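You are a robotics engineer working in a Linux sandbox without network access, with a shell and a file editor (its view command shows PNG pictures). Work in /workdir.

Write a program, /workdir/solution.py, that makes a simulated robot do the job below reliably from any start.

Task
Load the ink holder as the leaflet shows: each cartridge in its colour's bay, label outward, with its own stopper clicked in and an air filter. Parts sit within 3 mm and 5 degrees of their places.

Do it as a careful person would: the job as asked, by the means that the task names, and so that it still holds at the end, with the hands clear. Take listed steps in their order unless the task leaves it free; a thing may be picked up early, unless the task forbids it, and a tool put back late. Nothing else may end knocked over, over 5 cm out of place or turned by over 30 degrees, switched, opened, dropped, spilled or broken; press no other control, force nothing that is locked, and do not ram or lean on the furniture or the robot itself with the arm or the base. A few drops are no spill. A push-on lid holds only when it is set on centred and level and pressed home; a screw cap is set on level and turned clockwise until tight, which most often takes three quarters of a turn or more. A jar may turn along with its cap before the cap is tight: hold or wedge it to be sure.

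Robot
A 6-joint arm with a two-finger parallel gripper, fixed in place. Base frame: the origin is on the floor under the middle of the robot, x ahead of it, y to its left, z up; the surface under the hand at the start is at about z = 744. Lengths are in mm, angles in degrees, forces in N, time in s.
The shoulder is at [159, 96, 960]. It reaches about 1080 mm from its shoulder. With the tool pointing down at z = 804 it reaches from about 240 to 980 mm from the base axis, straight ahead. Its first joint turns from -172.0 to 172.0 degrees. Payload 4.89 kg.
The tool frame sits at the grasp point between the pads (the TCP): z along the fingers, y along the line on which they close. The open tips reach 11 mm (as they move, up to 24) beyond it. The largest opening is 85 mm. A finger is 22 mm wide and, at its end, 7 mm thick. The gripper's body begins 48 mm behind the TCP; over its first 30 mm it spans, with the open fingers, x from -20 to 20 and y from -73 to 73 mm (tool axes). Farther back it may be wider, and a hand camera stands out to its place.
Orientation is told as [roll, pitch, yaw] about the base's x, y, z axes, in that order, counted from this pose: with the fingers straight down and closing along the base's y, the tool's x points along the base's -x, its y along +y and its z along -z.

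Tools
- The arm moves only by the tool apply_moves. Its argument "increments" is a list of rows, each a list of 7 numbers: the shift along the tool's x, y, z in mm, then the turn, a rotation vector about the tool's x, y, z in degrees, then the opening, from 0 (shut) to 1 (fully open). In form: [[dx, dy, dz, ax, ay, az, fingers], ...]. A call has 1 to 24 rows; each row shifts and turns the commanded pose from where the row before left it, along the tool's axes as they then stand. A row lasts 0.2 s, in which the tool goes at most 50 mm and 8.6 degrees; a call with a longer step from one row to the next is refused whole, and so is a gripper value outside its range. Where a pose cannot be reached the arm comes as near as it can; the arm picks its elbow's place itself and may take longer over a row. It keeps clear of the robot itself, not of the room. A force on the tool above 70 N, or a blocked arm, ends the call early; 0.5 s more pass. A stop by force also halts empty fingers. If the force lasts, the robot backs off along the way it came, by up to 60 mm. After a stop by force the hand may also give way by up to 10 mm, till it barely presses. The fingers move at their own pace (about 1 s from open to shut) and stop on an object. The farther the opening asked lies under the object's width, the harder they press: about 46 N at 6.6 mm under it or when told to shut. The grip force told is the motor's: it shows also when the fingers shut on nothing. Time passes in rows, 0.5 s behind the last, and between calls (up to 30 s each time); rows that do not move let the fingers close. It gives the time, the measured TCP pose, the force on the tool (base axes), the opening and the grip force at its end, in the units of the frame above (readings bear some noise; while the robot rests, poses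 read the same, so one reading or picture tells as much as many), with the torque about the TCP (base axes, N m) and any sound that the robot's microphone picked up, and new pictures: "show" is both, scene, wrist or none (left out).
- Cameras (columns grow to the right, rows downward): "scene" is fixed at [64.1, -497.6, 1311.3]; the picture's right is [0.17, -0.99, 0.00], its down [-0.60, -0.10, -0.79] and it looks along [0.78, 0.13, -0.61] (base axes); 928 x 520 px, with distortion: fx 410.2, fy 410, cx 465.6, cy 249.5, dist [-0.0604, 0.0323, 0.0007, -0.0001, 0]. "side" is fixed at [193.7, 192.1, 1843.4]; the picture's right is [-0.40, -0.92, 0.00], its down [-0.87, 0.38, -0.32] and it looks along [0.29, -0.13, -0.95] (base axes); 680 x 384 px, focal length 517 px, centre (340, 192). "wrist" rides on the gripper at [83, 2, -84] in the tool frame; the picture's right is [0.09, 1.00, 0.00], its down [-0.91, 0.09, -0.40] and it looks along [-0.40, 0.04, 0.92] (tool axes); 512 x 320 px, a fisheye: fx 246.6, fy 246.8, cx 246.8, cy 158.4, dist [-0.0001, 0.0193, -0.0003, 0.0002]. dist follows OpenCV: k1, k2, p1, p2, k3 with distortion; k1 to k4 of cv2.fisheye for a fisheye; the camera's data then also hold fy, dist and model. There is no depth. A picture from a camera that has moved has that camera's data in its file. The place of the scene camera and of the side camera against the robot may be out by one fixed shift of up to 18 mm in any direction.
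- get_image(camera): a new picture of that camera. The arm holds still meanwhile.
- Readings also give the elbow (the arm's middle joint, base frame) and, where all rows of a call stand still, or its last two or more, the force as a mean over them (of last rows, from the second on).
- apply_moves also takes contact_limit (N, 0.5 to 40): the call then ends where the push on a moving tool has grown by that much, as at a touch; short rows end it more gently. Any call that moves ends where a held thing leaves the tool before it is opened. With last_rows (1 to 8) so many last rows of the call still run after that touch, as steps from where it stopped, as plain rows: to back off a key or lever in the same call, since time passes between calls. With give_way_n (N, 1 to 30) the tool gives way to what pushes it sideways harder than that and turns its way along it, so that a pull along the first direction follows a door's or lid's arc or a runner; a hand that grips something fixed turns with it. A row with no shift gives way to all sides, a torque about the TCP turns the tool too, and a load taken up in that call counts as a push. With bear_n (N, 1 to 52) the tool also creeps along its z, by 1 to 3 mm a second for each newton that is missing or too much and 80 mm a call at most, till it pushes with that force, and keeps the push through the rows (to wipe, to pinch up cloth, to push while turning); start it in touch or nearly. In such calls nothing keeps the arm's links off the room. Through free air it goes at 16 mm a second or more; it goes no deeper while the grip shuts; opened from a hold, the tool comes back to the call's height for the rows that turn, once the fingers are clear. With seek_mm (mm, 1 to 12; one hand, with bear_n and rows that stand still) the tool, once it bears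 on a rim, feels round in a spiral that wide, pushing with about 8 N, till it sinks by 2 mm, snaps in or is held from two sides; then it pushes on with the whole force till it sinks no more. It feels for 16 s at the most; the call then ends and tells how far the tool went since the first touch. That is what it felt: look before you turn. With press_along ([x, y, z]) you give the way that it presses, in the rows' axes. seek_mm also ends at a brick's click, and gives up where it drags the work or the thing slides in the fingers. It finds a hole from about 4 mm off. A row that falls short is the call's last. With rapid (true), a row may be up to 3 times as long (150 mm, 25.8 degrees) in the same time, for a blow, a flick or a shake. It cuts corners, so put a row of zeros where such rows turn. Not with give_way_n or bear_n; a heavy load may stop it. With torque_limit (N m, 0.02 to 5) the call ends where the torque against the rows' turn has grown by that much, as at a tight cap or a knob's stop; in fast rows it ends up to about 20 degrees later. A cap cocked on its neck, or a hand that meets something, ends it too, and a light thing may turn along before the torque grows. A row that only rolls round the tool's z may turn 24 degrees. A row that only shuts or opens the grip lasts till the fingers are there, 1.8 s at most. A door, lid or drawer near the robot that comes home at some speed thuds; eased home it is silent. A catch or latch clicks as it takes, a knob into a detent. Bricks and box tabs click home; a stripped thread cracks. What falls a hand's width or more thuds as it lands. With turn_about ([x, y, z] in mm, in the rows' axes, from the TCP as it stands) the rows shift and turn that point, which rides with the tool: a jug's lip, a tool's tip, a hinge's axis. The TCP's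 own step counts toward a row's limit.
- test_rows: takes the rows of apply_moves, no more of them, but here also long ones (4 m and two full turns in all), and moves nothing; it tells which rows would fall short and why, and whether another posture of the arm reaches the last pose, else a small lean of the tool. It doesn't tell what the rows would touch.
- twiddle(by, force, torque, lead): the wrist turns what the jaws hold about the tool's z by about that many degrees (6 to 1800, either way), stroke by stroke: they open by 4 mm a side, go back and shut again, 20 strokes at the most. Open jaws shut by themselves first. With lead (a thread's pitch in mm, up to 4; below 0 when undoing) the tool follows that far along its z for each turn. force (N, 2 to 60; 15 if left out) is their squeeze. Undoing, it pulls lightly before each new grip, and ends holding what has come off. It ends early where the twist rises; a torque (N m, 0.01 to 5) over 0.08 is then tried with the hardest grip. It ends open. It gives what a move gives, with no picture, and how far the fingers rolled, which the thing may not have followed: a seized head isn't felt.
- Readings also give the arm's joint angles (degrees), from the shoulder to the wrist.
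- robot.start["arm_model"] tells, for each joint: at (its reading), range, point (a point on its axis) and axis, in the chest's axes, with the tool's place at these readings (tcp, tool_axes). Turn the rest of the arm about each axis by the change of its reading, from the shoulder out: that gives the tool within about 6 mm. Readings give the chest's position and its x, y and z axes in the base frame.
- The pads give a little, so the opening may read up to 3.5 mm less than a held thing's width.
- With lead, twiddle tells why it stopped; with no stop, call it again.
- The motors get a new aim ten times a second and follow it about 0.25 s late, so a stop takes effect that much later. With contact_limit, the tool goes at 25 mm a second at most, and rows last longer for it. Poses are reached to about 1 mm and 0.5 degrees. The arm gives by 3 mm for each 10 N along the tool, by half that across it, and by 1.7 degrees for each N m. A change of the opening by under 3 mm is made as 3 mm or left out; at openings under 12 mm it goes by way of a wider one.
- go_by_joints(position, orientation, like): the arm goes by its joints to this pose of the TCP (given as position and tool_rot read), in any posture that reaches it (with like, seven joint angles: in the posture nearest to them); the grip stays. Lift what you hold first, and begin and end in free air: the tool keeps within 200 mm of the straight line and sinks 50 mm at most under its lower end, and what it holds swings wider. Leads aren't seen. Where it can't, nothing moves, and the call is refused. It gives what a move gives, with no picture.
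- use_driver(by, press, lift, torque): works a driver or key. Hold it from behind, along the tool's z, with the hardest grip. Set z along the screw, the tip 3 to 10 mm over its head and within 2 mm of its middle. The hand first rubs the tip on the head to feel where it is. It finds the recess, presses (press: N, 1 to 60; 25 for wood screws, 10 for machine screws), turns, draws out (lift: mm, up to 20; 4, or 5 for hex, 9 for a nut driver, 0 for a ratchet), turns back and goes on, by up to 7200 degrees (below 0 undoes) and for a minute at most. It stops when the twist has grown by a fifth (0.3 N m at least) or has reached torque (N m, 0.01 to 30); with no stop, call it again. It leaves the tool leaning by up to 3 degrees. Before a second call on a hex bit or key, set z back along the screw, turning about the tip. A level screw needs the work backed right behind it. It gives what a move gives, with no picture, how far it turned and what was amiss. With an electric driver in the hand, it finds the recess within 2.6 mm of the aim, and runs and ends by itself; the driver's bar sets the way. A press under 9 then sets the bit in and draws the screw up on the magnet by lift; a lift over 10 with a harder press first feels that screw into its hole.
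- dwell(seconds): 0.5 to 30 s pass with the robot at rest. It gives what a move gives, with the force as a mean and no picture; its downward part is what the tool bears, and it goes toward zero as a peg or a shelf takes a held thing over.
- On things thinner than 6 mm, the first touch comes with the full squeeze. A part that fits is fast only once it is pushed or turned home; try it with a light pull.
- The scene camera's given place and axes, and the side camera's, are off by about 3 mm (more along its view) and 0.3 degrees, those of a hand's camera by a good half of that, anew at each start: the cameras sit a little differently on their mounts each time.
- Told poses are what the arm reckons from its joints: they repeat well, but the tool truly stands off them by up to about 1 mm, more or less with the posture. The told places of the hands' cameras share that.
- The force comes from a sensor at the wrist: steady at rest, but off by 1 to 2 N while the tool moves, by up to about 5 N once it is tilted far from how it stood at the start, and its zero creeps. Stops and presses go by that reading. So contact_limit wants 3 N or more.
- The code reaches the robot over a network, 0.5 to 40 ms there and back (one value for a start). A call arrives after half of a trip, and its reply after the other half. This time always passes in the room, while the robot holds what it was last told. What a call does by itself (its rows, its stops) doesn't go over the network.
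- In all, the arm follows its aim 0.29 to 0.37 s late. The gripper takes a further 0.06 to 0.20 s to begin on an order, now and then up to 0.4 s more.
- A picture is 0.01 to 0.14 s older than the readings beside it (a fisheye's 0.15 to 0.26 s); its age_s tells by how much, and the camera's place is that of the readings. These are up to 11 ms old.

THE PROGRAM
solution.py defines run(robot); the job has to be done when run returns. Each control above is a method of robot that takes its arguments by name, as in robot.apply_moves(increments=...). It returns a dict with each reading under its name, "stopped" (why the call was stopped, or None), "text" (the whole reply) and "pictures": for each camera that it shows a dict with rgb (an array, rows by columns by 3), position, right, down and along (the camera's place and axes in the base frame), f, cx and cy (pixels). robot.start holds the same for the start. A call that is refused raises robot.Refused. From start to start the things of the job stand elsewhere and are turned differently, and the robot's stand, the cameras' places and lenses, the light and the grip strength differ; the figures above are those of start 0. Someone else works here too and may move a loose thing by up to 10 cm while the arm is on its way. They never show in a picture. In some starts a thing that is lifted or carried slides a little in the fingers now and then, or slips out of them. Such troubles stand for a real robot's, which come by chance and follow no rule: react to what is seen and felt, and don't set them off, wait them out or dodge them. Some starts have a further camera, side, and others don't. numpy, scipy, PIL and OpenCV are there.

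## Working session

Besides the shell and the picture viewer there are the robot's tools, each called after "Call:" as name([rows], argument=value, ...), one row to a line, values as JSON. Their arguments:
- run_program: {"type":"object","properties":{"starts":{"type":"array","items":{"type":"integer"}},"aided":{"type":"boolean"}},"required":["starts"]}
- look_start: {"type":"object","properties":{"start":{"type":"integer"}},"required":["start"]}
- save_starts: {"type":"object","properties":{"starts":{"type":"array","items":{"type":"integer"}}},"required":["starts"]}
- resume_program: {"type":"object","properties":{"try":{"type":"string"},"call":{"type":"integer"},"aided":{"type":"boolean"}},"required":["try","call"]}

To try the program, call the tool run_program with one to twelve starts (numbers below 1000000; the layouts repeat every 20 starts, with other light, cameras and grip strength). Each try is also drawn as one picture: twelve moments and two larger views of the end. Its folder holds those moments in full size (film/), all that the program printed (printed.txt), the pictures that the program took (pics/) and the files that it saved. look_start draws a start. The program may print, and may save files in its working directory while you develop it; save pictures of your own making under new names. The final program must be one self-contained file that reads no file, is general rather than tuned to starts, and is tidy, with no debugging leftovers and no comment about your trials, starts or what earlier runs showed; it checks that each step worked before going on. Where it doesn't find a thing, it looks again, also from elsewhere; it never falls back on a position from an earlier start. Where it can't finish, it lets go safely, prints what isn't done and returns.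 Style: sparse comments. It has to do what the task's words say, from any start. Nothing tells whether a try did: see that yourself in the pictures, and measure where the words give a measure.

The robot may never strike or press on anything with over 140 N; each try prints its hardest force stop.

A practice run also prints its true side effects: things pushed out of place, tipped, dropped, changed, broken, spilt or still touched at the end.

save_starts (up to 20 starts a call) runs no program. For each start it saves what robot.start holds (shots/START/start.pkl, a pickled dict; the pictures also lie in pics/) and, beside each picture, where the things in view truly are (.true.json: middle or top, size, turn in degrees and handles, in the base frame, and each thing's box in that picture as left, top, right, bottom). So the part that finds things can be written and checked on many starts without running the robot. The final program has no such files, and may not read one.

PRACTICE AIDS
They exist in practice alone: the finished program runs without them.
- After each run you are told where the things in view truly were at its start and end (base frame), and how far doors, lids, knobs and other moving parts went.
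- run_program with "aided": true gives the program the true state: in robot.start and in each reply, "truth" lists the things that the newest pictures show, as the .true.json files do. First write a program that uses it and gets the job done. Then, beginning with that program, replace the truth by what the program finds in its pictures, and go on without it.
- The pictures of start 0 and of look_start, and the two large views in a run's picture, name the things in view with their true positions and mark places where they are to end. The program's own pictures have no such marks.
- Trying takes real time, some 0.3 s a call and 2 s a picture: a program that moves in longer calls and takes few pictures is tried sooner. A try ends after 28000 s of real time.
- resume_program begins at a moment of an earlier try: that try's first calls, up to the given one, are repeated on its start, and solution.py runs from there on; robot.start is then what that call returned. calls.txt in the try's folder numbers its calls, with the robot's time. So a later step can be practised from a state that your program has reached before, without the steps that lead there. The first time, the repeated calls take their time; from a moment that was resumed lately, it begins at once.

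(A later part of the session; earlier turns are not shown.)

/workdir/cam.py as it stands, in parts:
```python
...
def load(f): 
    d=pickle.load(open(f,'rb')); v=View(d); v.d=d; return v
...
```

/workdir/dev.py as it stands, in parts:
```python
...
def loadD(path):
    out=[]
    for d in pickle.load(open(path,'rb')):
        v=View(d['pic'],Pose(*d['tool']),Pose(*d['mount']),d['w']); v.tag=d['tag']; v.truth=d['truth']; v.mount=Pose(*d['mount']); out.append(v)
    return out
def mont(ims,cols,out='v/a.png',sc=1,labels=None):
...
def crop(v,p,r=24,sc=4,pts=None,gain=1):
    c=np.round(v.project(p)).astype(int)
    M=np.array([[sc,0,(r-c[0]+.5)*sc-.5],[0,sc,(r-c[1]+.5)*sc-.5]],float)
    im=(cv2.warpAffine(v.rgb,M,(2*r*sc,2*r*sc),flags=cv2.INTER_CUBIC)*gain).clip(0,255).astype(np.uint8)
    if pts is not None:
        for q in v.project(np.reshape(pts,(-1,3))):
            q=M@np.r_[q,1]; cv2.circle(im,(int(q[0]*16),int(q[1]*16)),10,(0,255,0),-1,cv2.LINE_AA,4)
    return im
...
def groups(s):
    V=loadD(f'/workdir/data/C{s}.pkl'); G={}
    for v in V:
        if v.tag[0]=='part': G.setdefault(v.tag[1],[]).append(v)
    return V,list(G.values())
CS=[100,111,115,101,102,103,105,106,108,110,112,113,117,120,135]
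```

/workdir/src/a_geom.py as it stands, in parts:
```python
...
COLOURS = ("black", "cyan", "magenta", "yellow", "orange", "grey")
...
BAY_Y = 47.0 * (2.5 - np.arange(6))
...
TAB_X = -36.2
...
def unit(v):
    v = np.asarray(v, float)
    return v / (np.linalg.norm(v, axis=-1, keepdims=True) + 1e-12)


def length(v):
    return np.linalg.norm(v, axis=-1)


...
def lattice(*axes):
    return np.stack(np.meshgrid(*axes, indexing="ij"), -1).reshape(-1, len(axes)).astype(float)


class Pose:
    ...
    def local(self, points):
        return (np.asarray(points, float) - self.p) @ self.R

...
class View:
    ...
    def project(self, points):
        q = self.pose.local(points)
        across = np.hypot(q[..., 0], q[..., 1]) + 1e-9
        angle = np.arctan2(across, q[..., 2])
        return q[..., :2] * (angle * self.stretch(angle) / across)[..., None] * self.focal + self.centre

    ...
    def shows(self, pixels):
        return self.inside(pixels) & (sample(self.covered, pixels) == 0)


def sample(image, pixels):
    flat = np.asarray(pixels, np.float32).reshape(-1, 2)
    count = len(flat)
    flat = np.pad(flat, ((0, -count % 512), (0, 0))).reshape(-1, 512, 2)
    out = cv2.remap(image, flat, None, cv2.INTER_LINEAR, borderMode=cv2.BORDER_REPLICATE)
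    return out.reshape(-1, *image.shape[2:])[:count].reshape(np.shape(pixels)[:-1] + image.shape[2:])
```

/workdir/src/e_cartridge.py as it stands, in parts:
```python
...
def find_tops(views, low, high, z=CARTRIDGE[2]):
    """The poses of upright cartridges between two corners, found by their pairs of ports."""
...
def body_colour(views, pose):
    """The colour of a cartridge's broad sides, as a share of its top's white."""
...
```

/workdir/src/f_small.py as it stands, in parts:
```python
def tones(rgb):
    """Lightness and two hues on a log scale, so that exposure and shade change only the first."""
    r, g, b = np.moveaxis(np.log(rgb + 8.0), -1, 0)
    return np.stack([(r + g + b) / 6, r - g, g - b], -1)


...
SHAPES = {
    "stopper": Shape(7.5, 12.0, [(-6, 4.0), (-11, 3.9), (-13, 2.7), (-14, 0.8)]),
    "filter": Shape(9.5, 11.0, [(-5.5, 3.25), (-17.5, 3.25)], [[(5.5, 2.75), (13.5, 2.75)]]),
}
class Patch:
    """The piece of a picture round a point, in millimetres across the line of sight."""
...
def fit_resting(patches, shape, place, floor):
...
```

```bash
cd /workdir && cat src/f_small.py src/g_room.py src/x_exp.py; cat dev.py
```

```text
def tones(rgb):
    """Lightness and two hues on a log scale, so that exposure and shade change only the first."""
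    r, g, b = np.moveaxis(np.log(rgb + 8.0), -1, 0)
    return np.stack([(r + g + b) / 6, r - g, g - b], -1)


def blob_map(views, xs, ys, z):
    """How much a round patch at this height stands out from its surroundings in most views."""
    step = xs[1] - xs[0]
    layers, known = [], []
    for view in views:
        i, j = (np.flatnonzero(abs(axis - view.pose.p[k]) < view.pose.p[2]) for k, axis in enumerate((xs, ys)))
        if min(len(i), len(j)) < 10:
            continue
        image, shown = plan_view(view, tones(view.rgb), Pose(z * UP), xs[i], ys[j])
        image = cv2.GaussianBlur(image, (0, 0), 1.5 / step)
        middle = cv2.GaussianBlur(image, (0, 0), 2.5 / step)
        inner, outer = (np.sort([length(np.roll(image, shift, (0, 1)) - middle)
                                 for shift in np.round(circle(0, r / step, 8)[:, 0, :2]).astype(int)], 0) for r in (4.5, 14))
        layers.append(np.zeros((len(xs), len(ys)), np.float32))
        known.append(np.zeros((len(xs), len(ys)), bool))
        layers[-1][np.ix_(i, j)] = outer[:4].mean(0) - inner.mean(0)
        known[-1][np.ix_(i, j)] = shown & steep(view, xs[i], ys[j], z, 0.85)
    return consensus(layers, known, 0.6, min(2, len(layers)))


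class Shape:
    """A round part. Its origin is the middle of its head, and its stem points along -z."""

    def __init__(self, radius, height, stem, others=()):
        self.radius, self.half = radius, height / 2
        self.pieces = [np.array(piece, float) for piece in ([(-self.half, radius), (self.half, radius)], stem, *others)]
        self.rings = np.concatenate(self.pieces)
        self.tip = -self.rings[:, 0].min()
        self.outlines = np.array([self.outline(angle) for angle in np.radians(np.arange(0, 181, 2))])

    def outline(self, angle, count=48):
        """Points and normals, as complex numbers, of the contour seen at this angle to the axis."""
        image = np.zeros((500, 500), np.uint8)
        for piece in self.pieces:
            x, y, z = np.concatenate([circle(z * UP, r, 48)[:, 0] for z, r in piece]).T
            along, depth = z * np.sin(angle) - x * np.cos(angle), z * np.cos(angle) + x * np.sin(angle)
            pixels = np.stack([along, y], 1) / (1 + depth[:, None] / 165) * 10 + 250
            cv2.fillConvexPoly(image, cv2.convexHull(np.round(pixels).astype(np.int32)), 1)
        contour = (cv2.findContours(image, cv2.RETR_EXTERNAL, cv2.CHAIN_APPROX_NONE)[0][0][:, 0] - 250) @ [0.1, 0.1j]
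        run = np.cumsum(abs(contour - np.roll(contour, 1)))
        chosen = np.searchsorted(run, np.arange(count) * run[-1] / count)
        normal = 1j * (np.roll(contour, -6) - np.roll(contour, 6))
        return contour[chosen], (normal / abs(normal))[chosen]

    def depth(self, axis):
        """How far the part reaches below its origin with its z along this axis."""
        rise = np.asarray(axis)[..., 2:]
        return (self.rings[:, 1] * np.sqrt(np.abs(1 - rise ** 2)) - self.rings[:, 0] * rise).max(-1)


SHAPES = {
    "stopper": Shape(7.5, 12.0, [(-6, 4.0), (-11, 3.9), (-13, 2.7), (-14, 0.8)]),
    "filter": Shape(9.5, 11.0, [(-5.5, 3.25), (-17.5, 3.25)], [[(5.5, 2.75), (13.5, 2.75)]]),
}


class Patch:
    """The piece of a picture round a point, in millimetres across the line of sight."""
    SCALE, HALF = 2.0, 80

    def __init__(self, view, point):
        self.range = length(point - view.pose.p)
        along = unit(point - view.pose.p)
        right = unit(np.cross(view.pose.R[:, 1], along))
        self.frame = Pose(view.pose.p, np.stack([right, np.cross(along, right), along], 1))
        steps = np.arange(-self.HALF, self.HALF + 1) / self.SCALE
        grid = np.stack([*np.meshgrid(steps, steps), np.full((len(steps),) * 2, self.range)], -1)
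        self.rgb = sample(view.rgb, view.project(self.frame(grid)))
        self.tones = cv2.GaussianBlur(tones(self.rgb), (0, 0), 1.0)
        down, across = np.gradient(self.tones, axis=(0, 1))
        squared = (across + 1j * down) ** 2 @ [2.0, 1.0, 1.0]
        strength = np.sqrt(abs(squared)) + 1e-9
        field = squared / strength / (ndimage.maximum_filter(strength, 5) + 0.012)
        self.sharp = np.float32(np.dstack([field.real, field.imag]))
        self.soft = cv2.GaussianBlur(self.sharp, (0, 0), 2.0)

    def pixels(self, places):
        return np.stack([places.real, places.imag], -1) * self.SCALE + self.HALF

    def contour(self, shape, middles, axes):
        q, a = self.frame.local(middles), axes @ self.frame.R
        slant = (a * unit(q)).sum(-1)
        points, normals = shape.outlines[np.round(np.degrees(np.arccos(np.clip(slant, -1, 1))) / 2).astype(int)].swapaxes(0, 1)
        spin = np.exp(1j * np.angle((a - slant[:, None] * unit(q)) @ [1, 1j, 0]))[:, None]
        zoom = self.range / q[:, 2:]
        return (q @ [1, 1j, 0])[:, None] * zoom, spin * points * zoom, spin * normals

    def match(self, shape, middles, axes, rough):
        """How well each pose's contour runs along edges and encloses one colour."""
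        middle, points, normals = self.contour(shape, middles, axes)
        field = sample(self.soft if rough else self.sharp, self.pixels(middle + points))
        doubled = normals ** 2
        edges = (field[..., 0] * doubled.real + field[..., 1] * doubled.imag).mean(1)
        return edges


def fit_part(patches, shape, middles, axes, penalty):
    """Climbs from each first guess to the best match nearby. Gives the best one's (score, middle, axis)."""
    random = np.random.default_rng(0)
    for keep, shift, swing in ((200, 3.0, 0.05), (100, 1.5, 0.12), (40, 0.8, 0.1), (12, 0.5, 0.06), (4, 0.25, 0.03), (2, 0.1, 0.015)):
        middles, axes = middles[:keep], axes[:keep]
        for _ in range(3):
            noise = random.normal(size=(2, len(middles), 24, 3))
            noise[:, :, 0] = 0
            tried = (middles[:, None] + shift * noise[0]).reshape(-1, 3), unit(axes[:, None] + swing * noise[1]).reshape(-1, 3)
            scores = np.mean([patch.match(shape, *tried, shift > 1) for patch in patches], 0) - penalty(*tried)
            best = scores.reshape(-1, 24).argmax(1) + 24 * np.arange(len(middles))
            best = best[np.argsort(-scores[best])]
            middles, axes = tried[0][best], tried[1][best]
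    return scores[best[0]], middles[0], axes[0]


def fit_resting(patches, shape, place, floor):
    axes = np.array([turn("yz", angles) @ UP for angles in [*lattice([60, 90, 122], np.arange(0, 360, 15)), *[(0, 0), (180, 0)] * 4]])
    middles = np.c_[np.tile(place[:2], (len(axes), 1)), floor + shape.depth(axes)]

    def afloat(middles, axes):
        gap = middles[:, 2] - shape.depth(axes) - floor
        return 0.003 * abs(gap) + 0.03 * np.maximum(abs(gap - 1) - 2, 0)
    return fit_part(patches, shape, middles, axes, afloat)


def spot_outline(views, edges, z, low, high, yaws):
    """The place, with its middle between two corners, where a level outline best meets the pictures' edges."""
    size = int(length(edges[:, 0]).max() / 2) + 2
    xs, ys = (np.arange(low[k] - 2 * size, high[k] + 2 * size, 2.0) for k in (0, 1))
    layers, known = [], []
    for view in views:
        image, shown = plan_view(view, tones(view.rgb), Pose(z * UP), xs, ys)
        layers.append(np.minimum(length(np.concatenate(np.gradient(image, axis=(0, 1)), -1)), 0.06))
        known.append(shown & steep(view, xs, ys, z))
    strength = np.float32(consensus(layers, known, 0.4))
    matches = []
    for yaw in yaws:
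        pattern = np.zeros((2 * size + 1,) * 2, np.float32)
        i, j = (np.round(edges[:, 0] @ turn("z", yaw).T / 2).astype(int) + size).T[:2]
        pattern[i, j] = 1
        pattern = cv2.GaussianBlur(pattern, (0, 0), 1) - cv2.GaussianBlur(pattern, (0, 0), 4) / 2
        score = cv2.matchTemplate(strength, pattern, cv2.TM_CCORR)
        i, j = np.unravel_index(score.argmax(), score.shape)
        matches.append((score[i, j] / len(edges), Pose([xs[i + size], ys[j + size], z], turn("z", yaw))))
    return max(matches, key=lambda match: match[0])


BOARD = np.array([194.0, 144.0, 21.5])
LEAFLET = np.array([400.0, 310.0])
LEAFLET_LEAN = 22.0
TRAVEL_HEIGHT = 160.0


class Box:
    def __init__(self, low, high, frame=Pose()):
        self.frame = frame @ Pose(np.add(low, high) / 2)
        self.half = np.abs(np.subtract(high, low)) / 2

    def distance(self, points):
        beyond = np.abs(self.frame.local(points)) - self.half
        return length(np.maximum(beyond, 0)) + np.minimum(beyond.max(-1), 0)

    def hides(self, eye, points):
        start = self.frame.local(eye)
        way = self.frame.local(points) - start + 1e-9
        middle, half = -start / way, self.half / np.abs(way)
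        return np.maximum((middle - half).max(-1), 0) < np.minimum((middle + half).min(-1), 1)

    def surface(self, spacing):
        points = lattice(*(np.linspace(-h, h, int(2 * h / spacing) + 2) for h in self.half))
        return self.frame(points[np.any(np.abs(points) > self.half - 1e-6, 1)])


def fixtures():
    """The holder, the printer that it is piped to and the wall at the bench's end."""
    x, y, z = HOLDER / [2, 2, 1]
    sides = np.r_[y, (BAY_Y[:, None] + [BAY[1] / 2, -BAY[1] / 2]).ravel(), -y].reshape(-1, 2)
    return [Box([-x, a, 0], [x, b, z]) for a, b in sides] + [
        Box([-x, -y, 0], [BAY_X - BAY[0] / 2, y, z]), Box([BAY_X + BAY[0] / 2, -y, 0], [x, y, z]),
        Box([-x, -y, 0], [x, y, BAY_FLOOR]), Box([-7, -y - 24, 0], [19, y + 24, 5]),
        Box([194, -425, 0], [450, -45, 147]), Box([180, -352, 0], [194, -119, 30]),
        Box([-900, 590, 0], [900, 900, 900])]


def hand_points(opening, camera):
    parts = [Box(low, high).surface(4 if k % 6 < 2 else 10) for k, (low, high) in enumerate(finger_boxes(opening))]
    parts += [Box(low, high).surface(14) for low, high in (
        ([-20, -45, -100], [20, 45, -48]), ([-36, -36, -290], [36, 36, -90]),
        ([-55, -20, -118], [-32, 20, -78]), (camera + [-22, -20, -35], camera + [28, 20, 8]))]
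    return np.concatenate(parts)


def clearance(points, boxes, enough=15.0):
    middle = points.mean(0)
    radius = length(points - middle).max()
    return min([box.distance(points).min() for box in boxes if box.distance(middle) < radius + enough] + [enough])


def hidden(eye, points, boxes):
    return np.any([box.hides(eye, points) for box in boxes], 0)
import pickle,time
np.set_printoptions(precision=2,suppress=True,linewidth=200)
class X:
    def __init__(s,robot):
        s.a=a=Arm(robot); s.D=[]; s.boxes=fixtures()
        a.move(Pose([560,0,1120],tool_axes(0)))
        sc,H=spot_holder(a.look(),788); V=[]
        for x,y,z,yaw,lean in [(-10,0,170,0,0),(-60,0,170,0,25),(20,0,175,0,-20),(0,0,170,90,0),(0,0,170,-90,0),(0,0,175,-150,0)]:
            a.move(H@Pose([x,y,z],tool_axes(yaw,lean))); V.append(a.look())
        H,a.mount,sh=fit_holder(V,H,a.mount); a.work_in(H); s.H=H
    def truth(s):
        return [dict(t,centre=s.H.local(t['centre']),yaw=t['yaw']-heading(s.H.R[:,0])) for t in s.a.reply.get('truth') or []]
    def snap(s,tag):
        a=s.a; v=a.look(); s.D.append(dict(tag=tag,pic=a.reply['pictures']['wrist'],tool=(a.tool.p,a.tool.R),mount=(a.mount.p,a.mount.R),w=a.width,truth=s.truth())); return v
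    def reachable(s,pose):
        k=s.a.kinematics
        for _ in range(40):
            if k.solve(pose) is not None: return pose
            pose=pose.shifted(10*unit((k.points[0]-pose.p)*[1,1,0]))
    def above(s,pose,hang=0):
        low=min(pose(hand_points(s.a.width,s.a.mount.p))[:,2].min(),pose.p[2]-hang)
        return s.reachable(pose.shifted(UP*max(0,TRAVEL_HEIGHT-low)))
    def go(s,pose,hang=0):
        r=s.a.move(s.above(s.a.aim,hang),s.above(pose,hang),pose)
        if not r: print('STOP',s.a.reply['stopped'])
        return r
    def survey(s):
        V=[]
        for i,x in enumerate((-170,-15,135)):
            ys=np.arange(-440,441,146) if i!=1 else np.arange(-500,401,150)
            for y in ys[::(-1)**i]:
                s.go(s.reachable(Pose([x,y,230],tool_axes(0,-10 if i<2 else 0)))); V.append(s.snap('survey'))
        return V
    def vantage(s,p,boxes,earlier,near=165):
        pts=hand_points(s.a.width,s.a.mount.p); ring=circle(p,8,8)[:,0]; opts=[]
        boxes_=[b for b in boxes if b.distance(p)<150]
        ring=ring[[clearance(q[None],boxes_)>0 for q in ring]]
        for az,polar,d in lattice(np.arange(0,360,30),[30,18,6],[0,40,90,150]):
            way=turn('yz',[-polar,az])@UP; eye=p+way*(near+d)
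            alike=sum(max(0,42-angle_between(way,v.pose.p-p))**2/8 for v in earlier)
            opts.append((d-polar+0.1*abs(wrap(az))+alike+300*hidden(eye,ring,boxes_+[boxes[0]]).mean(),eye))
        for c,eye in sorted(opts,key=lambda o:o[0]):
            for yaw,lean in lattice([0,45,-45,90,-90,135,-135],[0,-20,20]):
                R=tool_axes(yaw,lean); pose=Pose(eye-R@s.a.mount.p,R)
                x,y,z=unit((pose@s.a.mount).local(p))
                if abs(x)<0.52 and -0.33<y<0.08 and pose(pts)[:,2].min()>40 and clearance(pose(pts),boxes)>10 and s.a.kinematics.solve(pose) is not None: return pose
    def save(s): pickle.dump(s.D,open('D.pkl','wb'))
def cartbox(p): return Box([-28,-14,-95],[28,14,0],p)
def rep(a,tag):
    r=a.reply; extra={k:v for k,v in r.items() if k not in ('clock','position','tool_rot','contact_force','moment','gripper_width','grip_force','joint angles','elbow','chest position','chest axes','text','pictures','truth','stopped','mean force') and 'allow' not in k and 'stop' not in k and 'arm_' not in k}
    print(tag,a.tool.p,'F',a.force,'M',r['moment'],'w',a.width,(r['stopped'] or '')[:40],extra or '')
def setup(s):
    V=s.survey(); s.V=V
    s.tops=find_tops(V,(-270,-200),(240,560))
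    sc,B=spot_outline(V,outline(rectangle([0,0,0],BOARD),4),21.5,(-150,-450),(120,-180),np.arange(-90,90,2))
    sc,L=spot_outline(V,outline([[0,-200,0],[0,200,0]],4,closed=False),4,(100,120),(300,350),np.arange(-25,25,1.))
    s.boxes+=[Box([-97,-72,-21.5],[97,72,0],B),Box([0,-220,0],[20,220,310],L@Pose(R=turn('y',22)))]
def inspect(s,p,kind,floor=0):
    W=[]; boxes=s.boxes+[cartbox(q) for q in s.tops]
    for n in range(3):
        s.go(s.vantage(p,boxes,W)); W.append(s.snap(('part',len(s.D)//3,p)))
    return fit_resting([Patch(v,p) for v in W],SHAPES[kind],p,floor)
def resume(robot,d):
    s=X.__new__(X); s.D=[]
    robot.start.setdefault('arm_model',d['model']); robot.start['pictures']={'wrist':robot.get_image(camera='wrist')['pictures']['wrist']}
    s.a=Arm(robot); s.H=Pose(*d['H']); s.a.work_in(s.H); s.a.mount=Pose(*d['M']); s.tops=[Pose(*t) for t in d['tops']]
    s.boxes=[Box(-np.array(h),h,Pose(p,R)) for p,R,h in d['boxes']]; return s
import glob,pickle,time,sys
for f in sorted(glob.glob('/workdir/src/[a-w]_*.py')): exec(compile(open(f).read(),f,'exec'))
def loadD(path):
    out=[]
    for d in pickle.load(open(path,'rb')):
        v=View(d['pic'],Pose(*d['tool']),Pose(*d['mount']),d['w']); v.tag=d['tag']; v.truth=d['truth']; v.mount=Pose(*d['mount']); out.append(v)
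    return out
def mont(ims,cols,out='v/a.png',sc=1,labels=None):
    ims=[np.ascontiguousarray(np.clip(i,0,255).astype(np.uint8)) for i in ims]
    ims=[i if i.ndim==3 else np.dstack([i]*3) for i in ims]
    if sc!=1: ims=[cv2.resize(i,None,fx=sc,fy=sc,interpolation=cv2.INTER_CUBIC if sc>1 else cv2.INTER_AREA) for i in ims]
    for k,i in enumerate(ims): cv2.putText(i,str(labels[k] if labels else k),(3,12),0,.45,(0,255,0),1)
    H=max(i.shape[0] for i in ims);W=max(i.shape[1] for i in ims)
    ims=[np.pad(i,((0,H-i.shape[0]),(0,W-i.shape[1]),(0,0))) for i in ims]
    while len(ims)%cols: ims.append(ims[0]*0)
    cv2.imwrite(out,np.vstack([np.hstack(ims[i:i+cols]) for i in range(0,len(ims),cols)])[:,:,::-1])
np.set_printoptions(precision=2,suppress=True,linewidth=200)
def loadS(s):
    c=pickle.load(open('/workdir/data/cal.pkl','rb'))[s]; H=Pose(*c[:2]); M=Pose(*c[2:]); V=[]
    for d in pickle.load(open(f'/workdir/data/D{s}.pkl','rb')):
        v=View(d['pic'],H.inverse()@Pose(*d['tool']),M,d['w']); v.tag=d['tag']; v.truth=d['truth']; V.append(v)
    T=[dict(t,centre=H.local(t['centre']),yaw=t['yaw']-heading(H.R[:,0])) for t in V[0].truth]
    return V,T,H
def draw(v,pts,sc=2,col=(0,255,0),im=None):
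    if im is None: im=cv2.resize(v.rgb,None,fx=sc,fy=sc,interpolation=cv2.INTER_CUBIC).clip(0,255).astype(np.uint8)
    for p in v.project(np.reshape(pts,(-1,3))):
        if np.abs(p).max()<2000: cv2.circle(im,tuple(int(round(c*16)) for c in (p+.5)*sc-.5),12,col,-1,cv2.LINE_AA,4)
    return im
def boxpts(lo,hi,sp=8):
    o=[]
    for k in range(3):
        ax=[[lo[i],hi[i]] for i in range(3)]; ax[k]=np.linspace(lo[k],hi[k],int((hi[k]-lo[k])/sp)+2); o.append(lattice(*ax))
    return np.concatenate(o)
def crop(v,p,r=24,sc=4,pts=None,gain=1):
    c=np.round(v.project(p)).astype(int)
    M=np.array([[sc,0,(r-c[0]+.5)*sc-.5],[0,sc,(r-c[1]+.5)*sc-.5]],float)
    im=(cv2.warpAffine(v.rgb,M,(2*r*sc,2*r*sc),flags=cv2.INTER_CUBIC)*gain).clip(0,255).astype(np.uint8)
    if pts is not None:
        for q in v.project(np.reshape(pts,(-1,3))):
            q=M@np.r_[q,1]; cv2.circle(im,(int(q[0]*16),int(q[1]*16)),10,(0,255,0),-1,cv2.LINE_AA,4)
    return im
def tri(obs):
    A=np.zeros((3,3));b=np.zeros(3)
    for v,px in obs:
        r=v.ray(px); P=np.eye(3)-np.outer(r,r); A+=P; b+=P@v.pose.p
    return np.linalg.solve(A,b)
def showfit(P,kind,m,a,gain=1,r=56,sc=1.25):
    im=cv2.resize((P.rgb*gain).clip(0,255).astype(np.uint8),None,fx=sc,fy=sc,interpolation=cv2.INTER_CUBIC)
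    c,p,n=P.contour(SHAPES[kind],m[None],a[None])
    for q in (P.pixels(c+p)[0]+.5)*sc-.5: cv2.circle(im,(int(q[0]*16),int(q[1]*16)),8,(0,255,0),-1,cv2.LINE_AA,4)
    k=int((P.HALF-r)*sc); return im[k:-k,k:-k]
def groups(s):
    V=loadD(f'/workdir/data/C{s}.pkl'); G={}
    for v in V:
        if v.tag[0]=='part': G.setdefault(v.tag[1],[]).append(v)
    return V,list(G.values())
CS=[100,111,115,101,102,103,105,106,108,110,112,113,117,120,135]
```

View /workdir/start0/pics/000_scene.png

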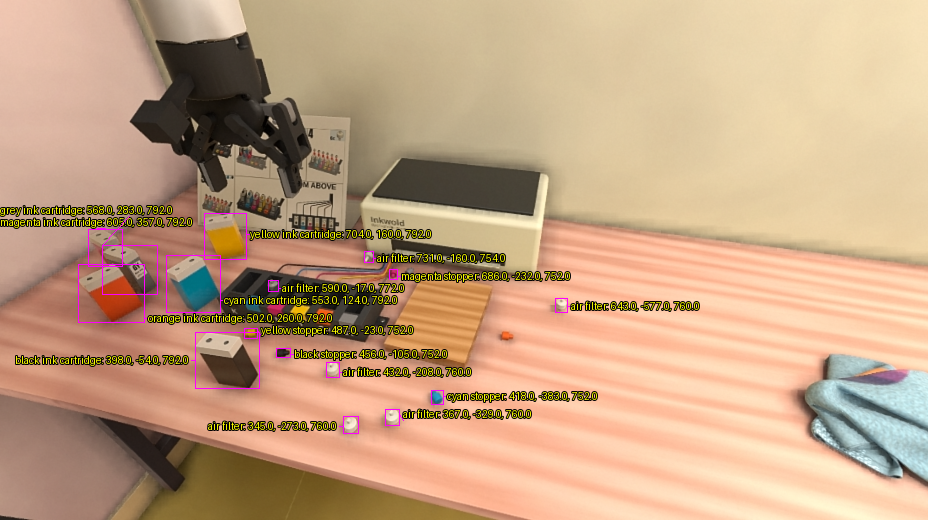

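```bash
cd /workdir && cat src/x_run.py src/x_close.py t2.py; ls runs data v; cat emb.py; python - <<'E'
import pickle
d=pickle.load(open('shots/0/start.pkl','rb'))
print({k:(v if k not in('pictures',) else list(v)) for k,v in d.items()})
E
```

```text
def run(robot):
    s=resume(robot,STATE); a=s.a; a.jaws(85); s.snap('x')
    seated=[t for t in s.tops if t.p[2]>100][:3]
    kind='stopper';sh=SHAPES[kind]; w=2*sh.radius; tip=tip_reach(w)
    def lift():
        a.move(P.shifted(13*UP),step=2); s.snap('x'); a.send([a.aim]*4); T=[(t['name'],round(t['centre'][2])) for t in s.truth() if length(t['centre'][:2]-port[:2])<20]; print(a.tool.p[2],a.force,T)
        return [z for n,z in T if 'cart' in n][0]>63
    for n in (0,1):
        port=seated[n]([PORT_X[kind],0,0])
        s.go(Pose(port+70*UP,tool_axes(0))); a.jaws(w+8)
        P=Pose(port+(tip+3)*UP,tool_axes(0)); a.move(P,contact_limit=5); a.jaws(0); rep(a,'shut')
        if not lift():
            port=seated[2*n]([PORT_X[kind],0,0]); P=Pose(port+(tip+3)*UP,tool_axes(0)); a.move(P.shifted(13*UP))
            for ds in ((7,2,2,1,1,1),(13,3,3,3),(23,4,4)):
                for d in ds:
                    a.move(a.aim.shifted(-d*UP),step=1); a.send([a.aim]*3); print(round(a.tool.p[2],1),a.force[2],end='; ')
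                if lift(): break
        a.move(P); a.jaws(w+7); a.move(a.aim.shifted(50*UP))
def run(robot):
    s=X(robot); a=s.a
    try:
        V=s.survey()
        tops=find_tops(V,(-270,-200),(240,560)); print('tops',len(tops))
        sc,B=spot_outline(V,outline(rectangle([0,0,0],BOARD),4),21.5,(-150,-450),(120,-180),np.arange(-90,90,2))
        sc,L=spot_outline(V,outline([[0,-200,0],[0,200,0]],4,closed=False),4,(100,120),(300,350),np.arange(-25,25,1.))
        s.boxes+=[Box([-97,-72,-21.5],[97,72,0],B),Box([0,-220,0],[20,220,310],L@Pose(R=turn('y',22)))]
        boxes=s.boxes+[cartbox(p) for p in tops]
        pts=hand_points(85,a.mount.p)
        for k,y in enumerate(BAY_Y):
            for z in np.arange(170,290,10):
                R=tool_axes(0,-10); pose=Pose(np.array([BAY_X,y,z])-R@a.mount.p,R)
                if clearance(pose(pts),boxes)>10: break
            s.go(pose); s.snap(('bay',k))
        xs,ys=np.arange(-250,186,2.),np.arange(-560,200,2.)
        M=np.array([blob_map(V,xs,ys,z) for z in (8,19)])
        P,S=peaks(M.max(0),xs,ys,12,0.09)
        P=[np.r_[p,12] for p in P]
        P=[p for p in P if clearance(p[None],boxes)>4][:14]
        P+=[t['centre'] for t in s.truth() if abs(t['centre'][0])<40 and abs(t['centre'][1])<140]
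        for k,p in enumerate(P):
            W=[]
            for n in range(3):
                pose=s.vantage(p,boxes,W)
                if pose is None: print('no view',p); continue
                s.go(pose); W.append(s.snap(('part',k,p)))
    finally: s.save()
from dev import *
from multiprocessing import Pool
cv2.setNumThreads(1)
def one(s):
    V,G=groups(s); R=[]
    for W in G:
        p=np.array(W[0].tag[2]); floor=12 if abs(p[0])<40 and abs(p[1])<140 else 0
        P=[Patch(v,p) for v in W]
        f={k:fit_resting(P,SHAPES[k],p,floor) for k in SHAPES}
        k=max(f,key=lambda k:f[k][0]); sc,m,a=f[k]
        T=[t for v in W[-1:] for t in v.truth if 'cart' not in t['name'] and length(t['centre'][:2]-p[:2])<10]
        R.append(dict(s=s,kind=k,sc=sc,other=min(x[0] for x in f.values()),m=m,a=a,t=T[0] if T else None,ims=[showfit(q,k,m,a,150/np.percentile(q.rgb,90)) for q in P],gap=m[2]-SHAPES[k].depth(a)-floor))
    return R
t0=time.time()
R=sum(Pool(2).map(one,CS),[]); print(len(R),time.time()-t0)
pickle.dump(R,open('/tmp/R.pkl','wb'))
E=[]
for r in R:
    if r['t']:
        e=r['m']-r['a']*(4 if r['kind']=='stopper' else 2)-r['t']['centre']; dt=angle_between(r['a'],UP)-r['t']['tilt']
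        r['bad']=r['kind'] not in r['t']['name'] or length(e)>2.5 or abs(dt)>10
        if r['bad']: print(r['s'],r['t']['name'],r['kind'],'%.2f %.2f'%(r['sc'],r['other']),e,round(dt),r['t']['tilt'])
        else: E.append([*e,dt,r['gap']])
print(len(E),np.mean(E,0),np.std(E,0))
print('true',np.sort([r['sc'] for r in R if r['t']])[:30]); print('rest',np.sort([r['sc'] for r in R if not r['t']]))
S=[r for r in R if r.get('bad')]+sorted([r for r in R if not r.get('bad') and r['sc']>.3],key=lambda r:r['sc'])[:36]
S=S[:40]
mont([i for r in S for i in (r['ims']*2)[:3]],12,labels=['%d %.2f%s'%(r['s'],r['sc'],'*' if r['t'] else '') for r in S for _ in range(3)])
data:
C100.pkl
C101.pkl
C102.pkl
C103.pkl
C105.pkl
C106.pkl
C108.pkl
C110.pkl
C111.pkl
C112.pkl
C113.pkl
C115.pkl
C117.pkl
C120.pkl
C135.pkl
D0.pkl
D1.pkl
D10.pkl
D11.pkl
D12.pkl
D13.pkl
D14.pkl
D15.pkl
D16.pkl
D17.pkl
D18.pkl
D19.pkl
D2.pkl
D3.pkl
D4.pkl
D5.pkl
D6.pkl
D7.pkl
D8.pkl
D9.pkl
S105.pkl
cal.pkl
cal0.pkl
mos.pkl

runs:
002_start1
003_start6
004_start6
006_start6
007_start15
008_start0
008_start1
008_start2
008_start3
008_start4
008_start5
008_start6
008_start7
008_start8
008_start9
009_start10
009_start11
009_start12
009_start13
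009_start14
009_start16
009_start17
009_start18
009_start19
010_start100
010_start111
010_start115
011_start101
011_start102
011_start103
011_start105
011_start106
011_start108
011_start110
011_start112
011_start113
011_start117
011_start120
011_start135
012_start105
013_start105
014_start105
015_start105
016_start105
017_start105
018_start105
019_start105

v:
a.png
b.png
c.png
side0.png
side1.png
side2.png
side3.png
import pickle,sys,numpy as np
def L(x): return x.tolist() if isinstance(x,np.ndarray) else [L(i) for i in x] if isinstance(x,(list,tuple)) else {k:L(v) for k,v in x.items()} if isinstance(x,dict) else x
d=pickle.load(open(sys.argv[1],'rb')); d.setdefault('model',pickle.load(open('shots/5/start.pkl','rb'))['arm_model'])
open('solution.py','a').write('\nSTATE=%r\n'%L(d))
{'stopped': None, 'text': 'clock: 0.0\nposition: [426.1, -186.5, 1101.6]\ntool_rot: [0.0, 0.1, 0.0]\ncontact_force: [0.0, 0.0, 0.0]\nmoment: [0.0, 0.0, 0.0]\ngripper_width: 85.0\ngrip_force: 0.1\njoint angles: [-46.0, -13.9, 0.0, 108.1, 94.2, 90.1, -46.0]\nelbow: [-6.1, 78.2, 1372.9]\nchest position: [-0.1, 0.0, 959.9]\nchest axes: [[1.0, 0.0, 0.0], [0.0, 1.0, 0.0], [0.0, 0.0, 1.0]]', 'clock': 0.0, 'position': [426.1, -186.5, 1101.6], 'tool_rot': [0.0, 0.1, 0.0], 'contact_force': [0.0, 0.0, 0.0], 'moment': [0.0, 0.0, 0.0], 'gripper_width': 85.0, 'grip_force': 0.1, 'joint angles': [-46.0, -13.9, 0.0, 108.1, 94.2, 90.1, -46.0], 'elbow': [-6.1, 78.2, 1372.9], 'chest position': [-0.1, 0.0, 959.9], 'chest axes': [[1.0, 0.0, 0.0], [0.0, 1.0, 0.0], [0.0, 0.0, 1.0]], 'pictures': ['scene', 'wrist', 'side'], 'arm_model': {'at': [-45.99, -13.91, 0.0, 108.13, 94.21, 90.07, -46.01], 'range': [[-170.0, 170.0], [-95.0, 112.0], [0.0, 0.0], [2.0, 164.0], [-66.0, 273.0], [-170.0, 170.0], [-175.0, 175.0]], 'point':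 [[60.0, 0.0, 0.0], [159.2, 95.9, 0.0], [159.2, 95.9, 0.0], [-6.0, 78.4, 412.5], [265.7, -202.8, 383.7], [357.0, -114.5, 383.7], [426.4, -186.5, 283.7]], 'axis': [[0.0, 0.0, 1.0], [0.7192, 0.6948, 0.0], [0.0, 0.0, 0.0], [0.7192, 0.6948, 0.0], [-0.7192, -0.6948, 0.0], [-0.6948, 0.7192, 0.0002], [-0.0011, -0.0007, -1.0]], 'slides': [False, False, False, False, False, False, False], 'tcp': [426.2, -186.6, 141.6], 'tool_axes': [[-1.0, -0.0004, 0.0011], [-0.0004, 1.0, -0.0007], [-0.0011, -0.0007, -1.0]]}}
```

```bash
cd /workdir && sed -i 's/"filter": Shape(9.5, 11.0, \[(-5.5, 3.25), (-17.5, 3.25)\], \[\[(5.5, 2.75), (13.5, 2.75)\]\])/"filter": Shape(9.5, 10.0, [(-5, 3.25), (-18, 3.25)], [[(5, 2.75), (13, 2.75)]])/' src/f_small.py && python t2.py && cat > t3.py <<'E'
from dev import *
from multiprocessing import Pool
cv2.setNumThreads(1)
def one(s):
    V,G=groups(s); S=[v for v in V if v.tag=='survey']
    tops=find_tops(S,(-270,-200),(240,560)); T={t['name']:t for v in S for t in v.truth}
    wh=[];out=[]
    for p in tops:
        for v in S:
            px=v.project(p(lattice([-4,0,4],[-8,0,8],[0])))
            if v.shows(px).all(): wh.append(np.median(sample(v.rgb,px),0))
    W=tones(np.median(wh,0))
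    for p in tops:
        n=min([n for n in T if 'cart' in n],key=lambda n:length(T[n]['centre'][:2]-p.p[:2]))
        out.append((s,'cart',n.split()[0],tones(body_colour(S,p)*np.median(wh,0))-W))
    for k,y in enumerate(BAY_Y):
        c=[np.median(sample(v.rgb,px),0) for v in V if v.tag[0]=='bay' for px in [v.project(lattice(TAB_X+np.array([-6,0,6]),y+np.array([-10,0,10]),[46]))] if v.shows(px).all()]
        out.append((s,'tab',COLOURS[k],tones(np.median(c,0))-W))
    for Wv in G:
        p=np.array(Wv[0].tag[2]); floor=12 if abs(p[0])<40 and abs(p[1])<140 else 0
        P=[Patch(v,p) for v in Wv]
        f={k:fit_resting(P,SHAPES[k],p,floor) for k in SHAPES}
        k=max(f,key=lambda k:f[k][0]); sc,m,a=f[k]
        if sc<.47: continue
        t=[t for t in Wv[-1].truth if 'cart' not in t['name'] and length(t['centre'][:2]-p[:2])<10]
        c=np.median([sample(v.rgb,v.project(m+lattice(*[[-3,0,3]]*3))) for v in Wv],(0,1))
        c=tones(c)-W
        out.append((s,k,t[0]['name'].split()[0] if t else 'air' if k=='filter' else 'orange' if c[1]>.3 else 'grey',c))
    print(s,np.median(wh,0),np.percentile(np.mean(wh,1),[5,95]))
    return out
R=sum(Pool(2).map(one,CS),[])
for n in COLOURS+('air',):
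    for k in ('cart','tab','stopper','filter'):
        c=np.array([r[3] for r in R if r[1]==k and r[2]==n])
        if len(c): print(n,k,len(c),c.mean(0),c.min(0),c.max(0))
E
python t3.py
```

```text
221 55.818928718566895
105 yellow stopper stopper 0.63 0.35 [0.42 1.08 4.55] 51 91
135 black stopper filter 0.30 0.28 [-3.86 -2.26  8.64] -65 91
143 [-0.11 -0.23  0.34  1.05 -0.24] [0.49 0.63 0.73 1.98 0.42]
true [0.3  0.5  0.53 0.57 0.58 0.58 0.59 0.6  0.63 0.63 0.64 0.65 0.65 0.66 0.67 0.67 0.67 0.67 0.67 0.67 0.68 0.68 0.68 0.68 0.68 0.68 0.68 0.68 0.69 0.69]
rest [0.1  0.12 0.13 0.14 0.19 0.21 0.22 0.22 0.23 0.23 0.24 0.24 0.24 0.25 0.25 0.25 0.26 0.26 0.26 0.27 0.27 0.27 0.28 0.28 0.29 0.3  0.3  0.32 0.32 0.34 0.35 0.36 0.37 0.38 0.38 0.38 0.39 0.39 0.4
 0.41 0.41 0.41 0.42 0.43 0.43 0.44 0.54 0.62 0.63 0.63 0.66 0.66 0.66 0.67 0.67 0.68 0.68 0.68 0.69 0.7  0.7  0.7  0.71 0.71 0.72 0.72 0.72 0.73 0.73 0.74 0.74 0.74 0.74 0.74 0.75 0.76]
115 [184.77 165.81 139.76] [128.98 205.97]
105 [203.59 185.03 175.31] [149.75 221.17]
106 [190.   171.69 137.47] [138.54 189.41]
135 [179.91 168.3  145.33] [130.64 203.52]
100 [222.87 197.54 168.7 ] [166.86 228.61]
102 [167.25 157.3  128.59] [127.57 172.87]
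103 [175.27 148.06 139.53] [132.63 176.24]
112 [165.5  172.41 148.06] [134.26 186.47]
113 [170.08 153.08 136.58] [124.62 197.35]
numpy/_core/fromnumeric.py:3860: RuntimeWarning: Mean of empty slice.
  return _methods._mean(a, axis=axis, dtype=dtype,
numpy/_core/_methods.py:144: RuntimeWarning: invalid value encountered in scalar divide
  ret = ret.dtype.type(ret / rcount)
multiprocessing.pool.RemoteTraceback: 
"""
Traceback (most recent call last):
  File "/workdir/t3.py", line 15, in one
    out.append((s,'cart',n.split()[0],tones(body_colour(S,p)*np.median(wh,0))-W))
                                            ~~~~~~~~~~~~~~~~^~~~~~~~~~~~~~~~
TypeError: unsupported operand type(s) for *: 'NoneType' and 'float'
"""

The above exception was the direct cause of the following exception:

Traceback (most recent call last):
  File "/workdir/t3.py", line 31, in <module>
    R=sum(Pool(2).map(one,CS),[])
          ~~~~~~~~~~~^^^^^^^^
TypeError: unsupported operand type(s) for *: 'NoneType' and 'float'
```

```bash
cd /workdir && sed -i "s/        out.append((s,'cart',n.split/        if body_colour(S,p) is not None: out.append((s,'cart',n.split/; s/        out.append((s,'tab'/        if c: out.append((s,'tab'/; /print(s,np.median(wh/d" t3.py && python t3.py; python - <<'E'
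from dev import *
V=loadD('data/C100.pkl'); S=[v for v in V if v.tag=='survey']
tops=find_tops(S,(-270,-200),(240,560))
ims=[]
for p in tops:
    c=p([0,0,-47])
    vs=[v for v in V if v.shows(v.project(p(lattice([-28,28],[-14,14],[0,-95])))).all()]
    for d in ([-1,.4,.8],[1,.6,.8]):
        v=max(vs,key=lambda v: unit(p.local(v.pose.p))@unit(d)-length(v.pose.p-c)/2000)
        ims.append(crop(v,c,45,2))
mont(ims,6)
E
```

```text
black cart 14 [-0.58  0.17  0.27] [-0.74  0.14  0.07] [-0.36  0.22  0.45]
black tab 14 [-0.64  0.02 -0.02] [-0.74 -0.01 -0.06] [-0.57  0.05  0.02]
black stopper 13 [-0.65  0.   -0.08] [-0.8  -0.03 -0.13] [-0.5   0.03 -0.04]
cyan cart 15 [-0.34 -0.49 -0.25] [-0.48 -1.1  -0.52] [-0.25 -0.1  -0.03]
cyan tab 14 [-0.28 -0.97 -0.37] [-0.39 -1.1  -0.48] [-0.22 -0.82 -0.28]
cyan stopper 15 [-0.34 -1.03 -0.38] [-0.74 -1.35 -0.49] [-0.2  -0.87 -0.3 ]
magenta cart 14 [-0.32  0.88 -0.34] [-0.38  0.63 -0.98] [-0.25  1.33  0.03]
magenta tab 15 [-0.26  1.08 -0.67] [-0.4   0.71 -0.89] [-0.19  1.31 -0.41]
magenta stopper 15 [-0.32  1.17 -0.77] [-0.61  1.   -1.22] [-0.19  1.61 -0.53]
yellow cart 14 [-0.37  0.21  1.58] [-0.5   0.14  0.83] [-0.19  0.31  2.83]
yellow tab 15 [-0.18  0.11  1.22] [-0.46  0.07  0.55] [-0.03  0.16  2.71]
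yellow stopper 15 [-0.33  0.13  1.53] [-0.63  0.07  1.03] [-0.11  0.21  1.96]
orange cart 15 [-0.41  0.69  0.89] [-0.52  0.57  0.33] [-0.29  0.85  1.5 ]
orange tab 13 [-0.16  0.53  0.34] [-0.27  0.35  0.07] [0.   0.68 0.74]
orange stopper 16 [-0.33  0.72  0.79] [-0.48  0.62 -0.92] [-0.26  1.21  1.47]
grey cart 15 [-0.3   0.07  0.05] [-0.44  0.   -0.04] [-0.21  0.18  0.23]
grey tab 12 [-0.08 -0.04 -0.1 ] [-0.19 -0.07 -0.13] [ 0.02 -0.02 -0.07]
grey stopper 12 [-0.2  -0.04 -0.09] [-0.28 -0.06 -0.14] [-0.14 -0.02 -0.06]
air filter 88 [ 0.03 -0.02 -0.04] [-0.18 -0.07 -0.1 ] [0.16 0.01 0.02]
```

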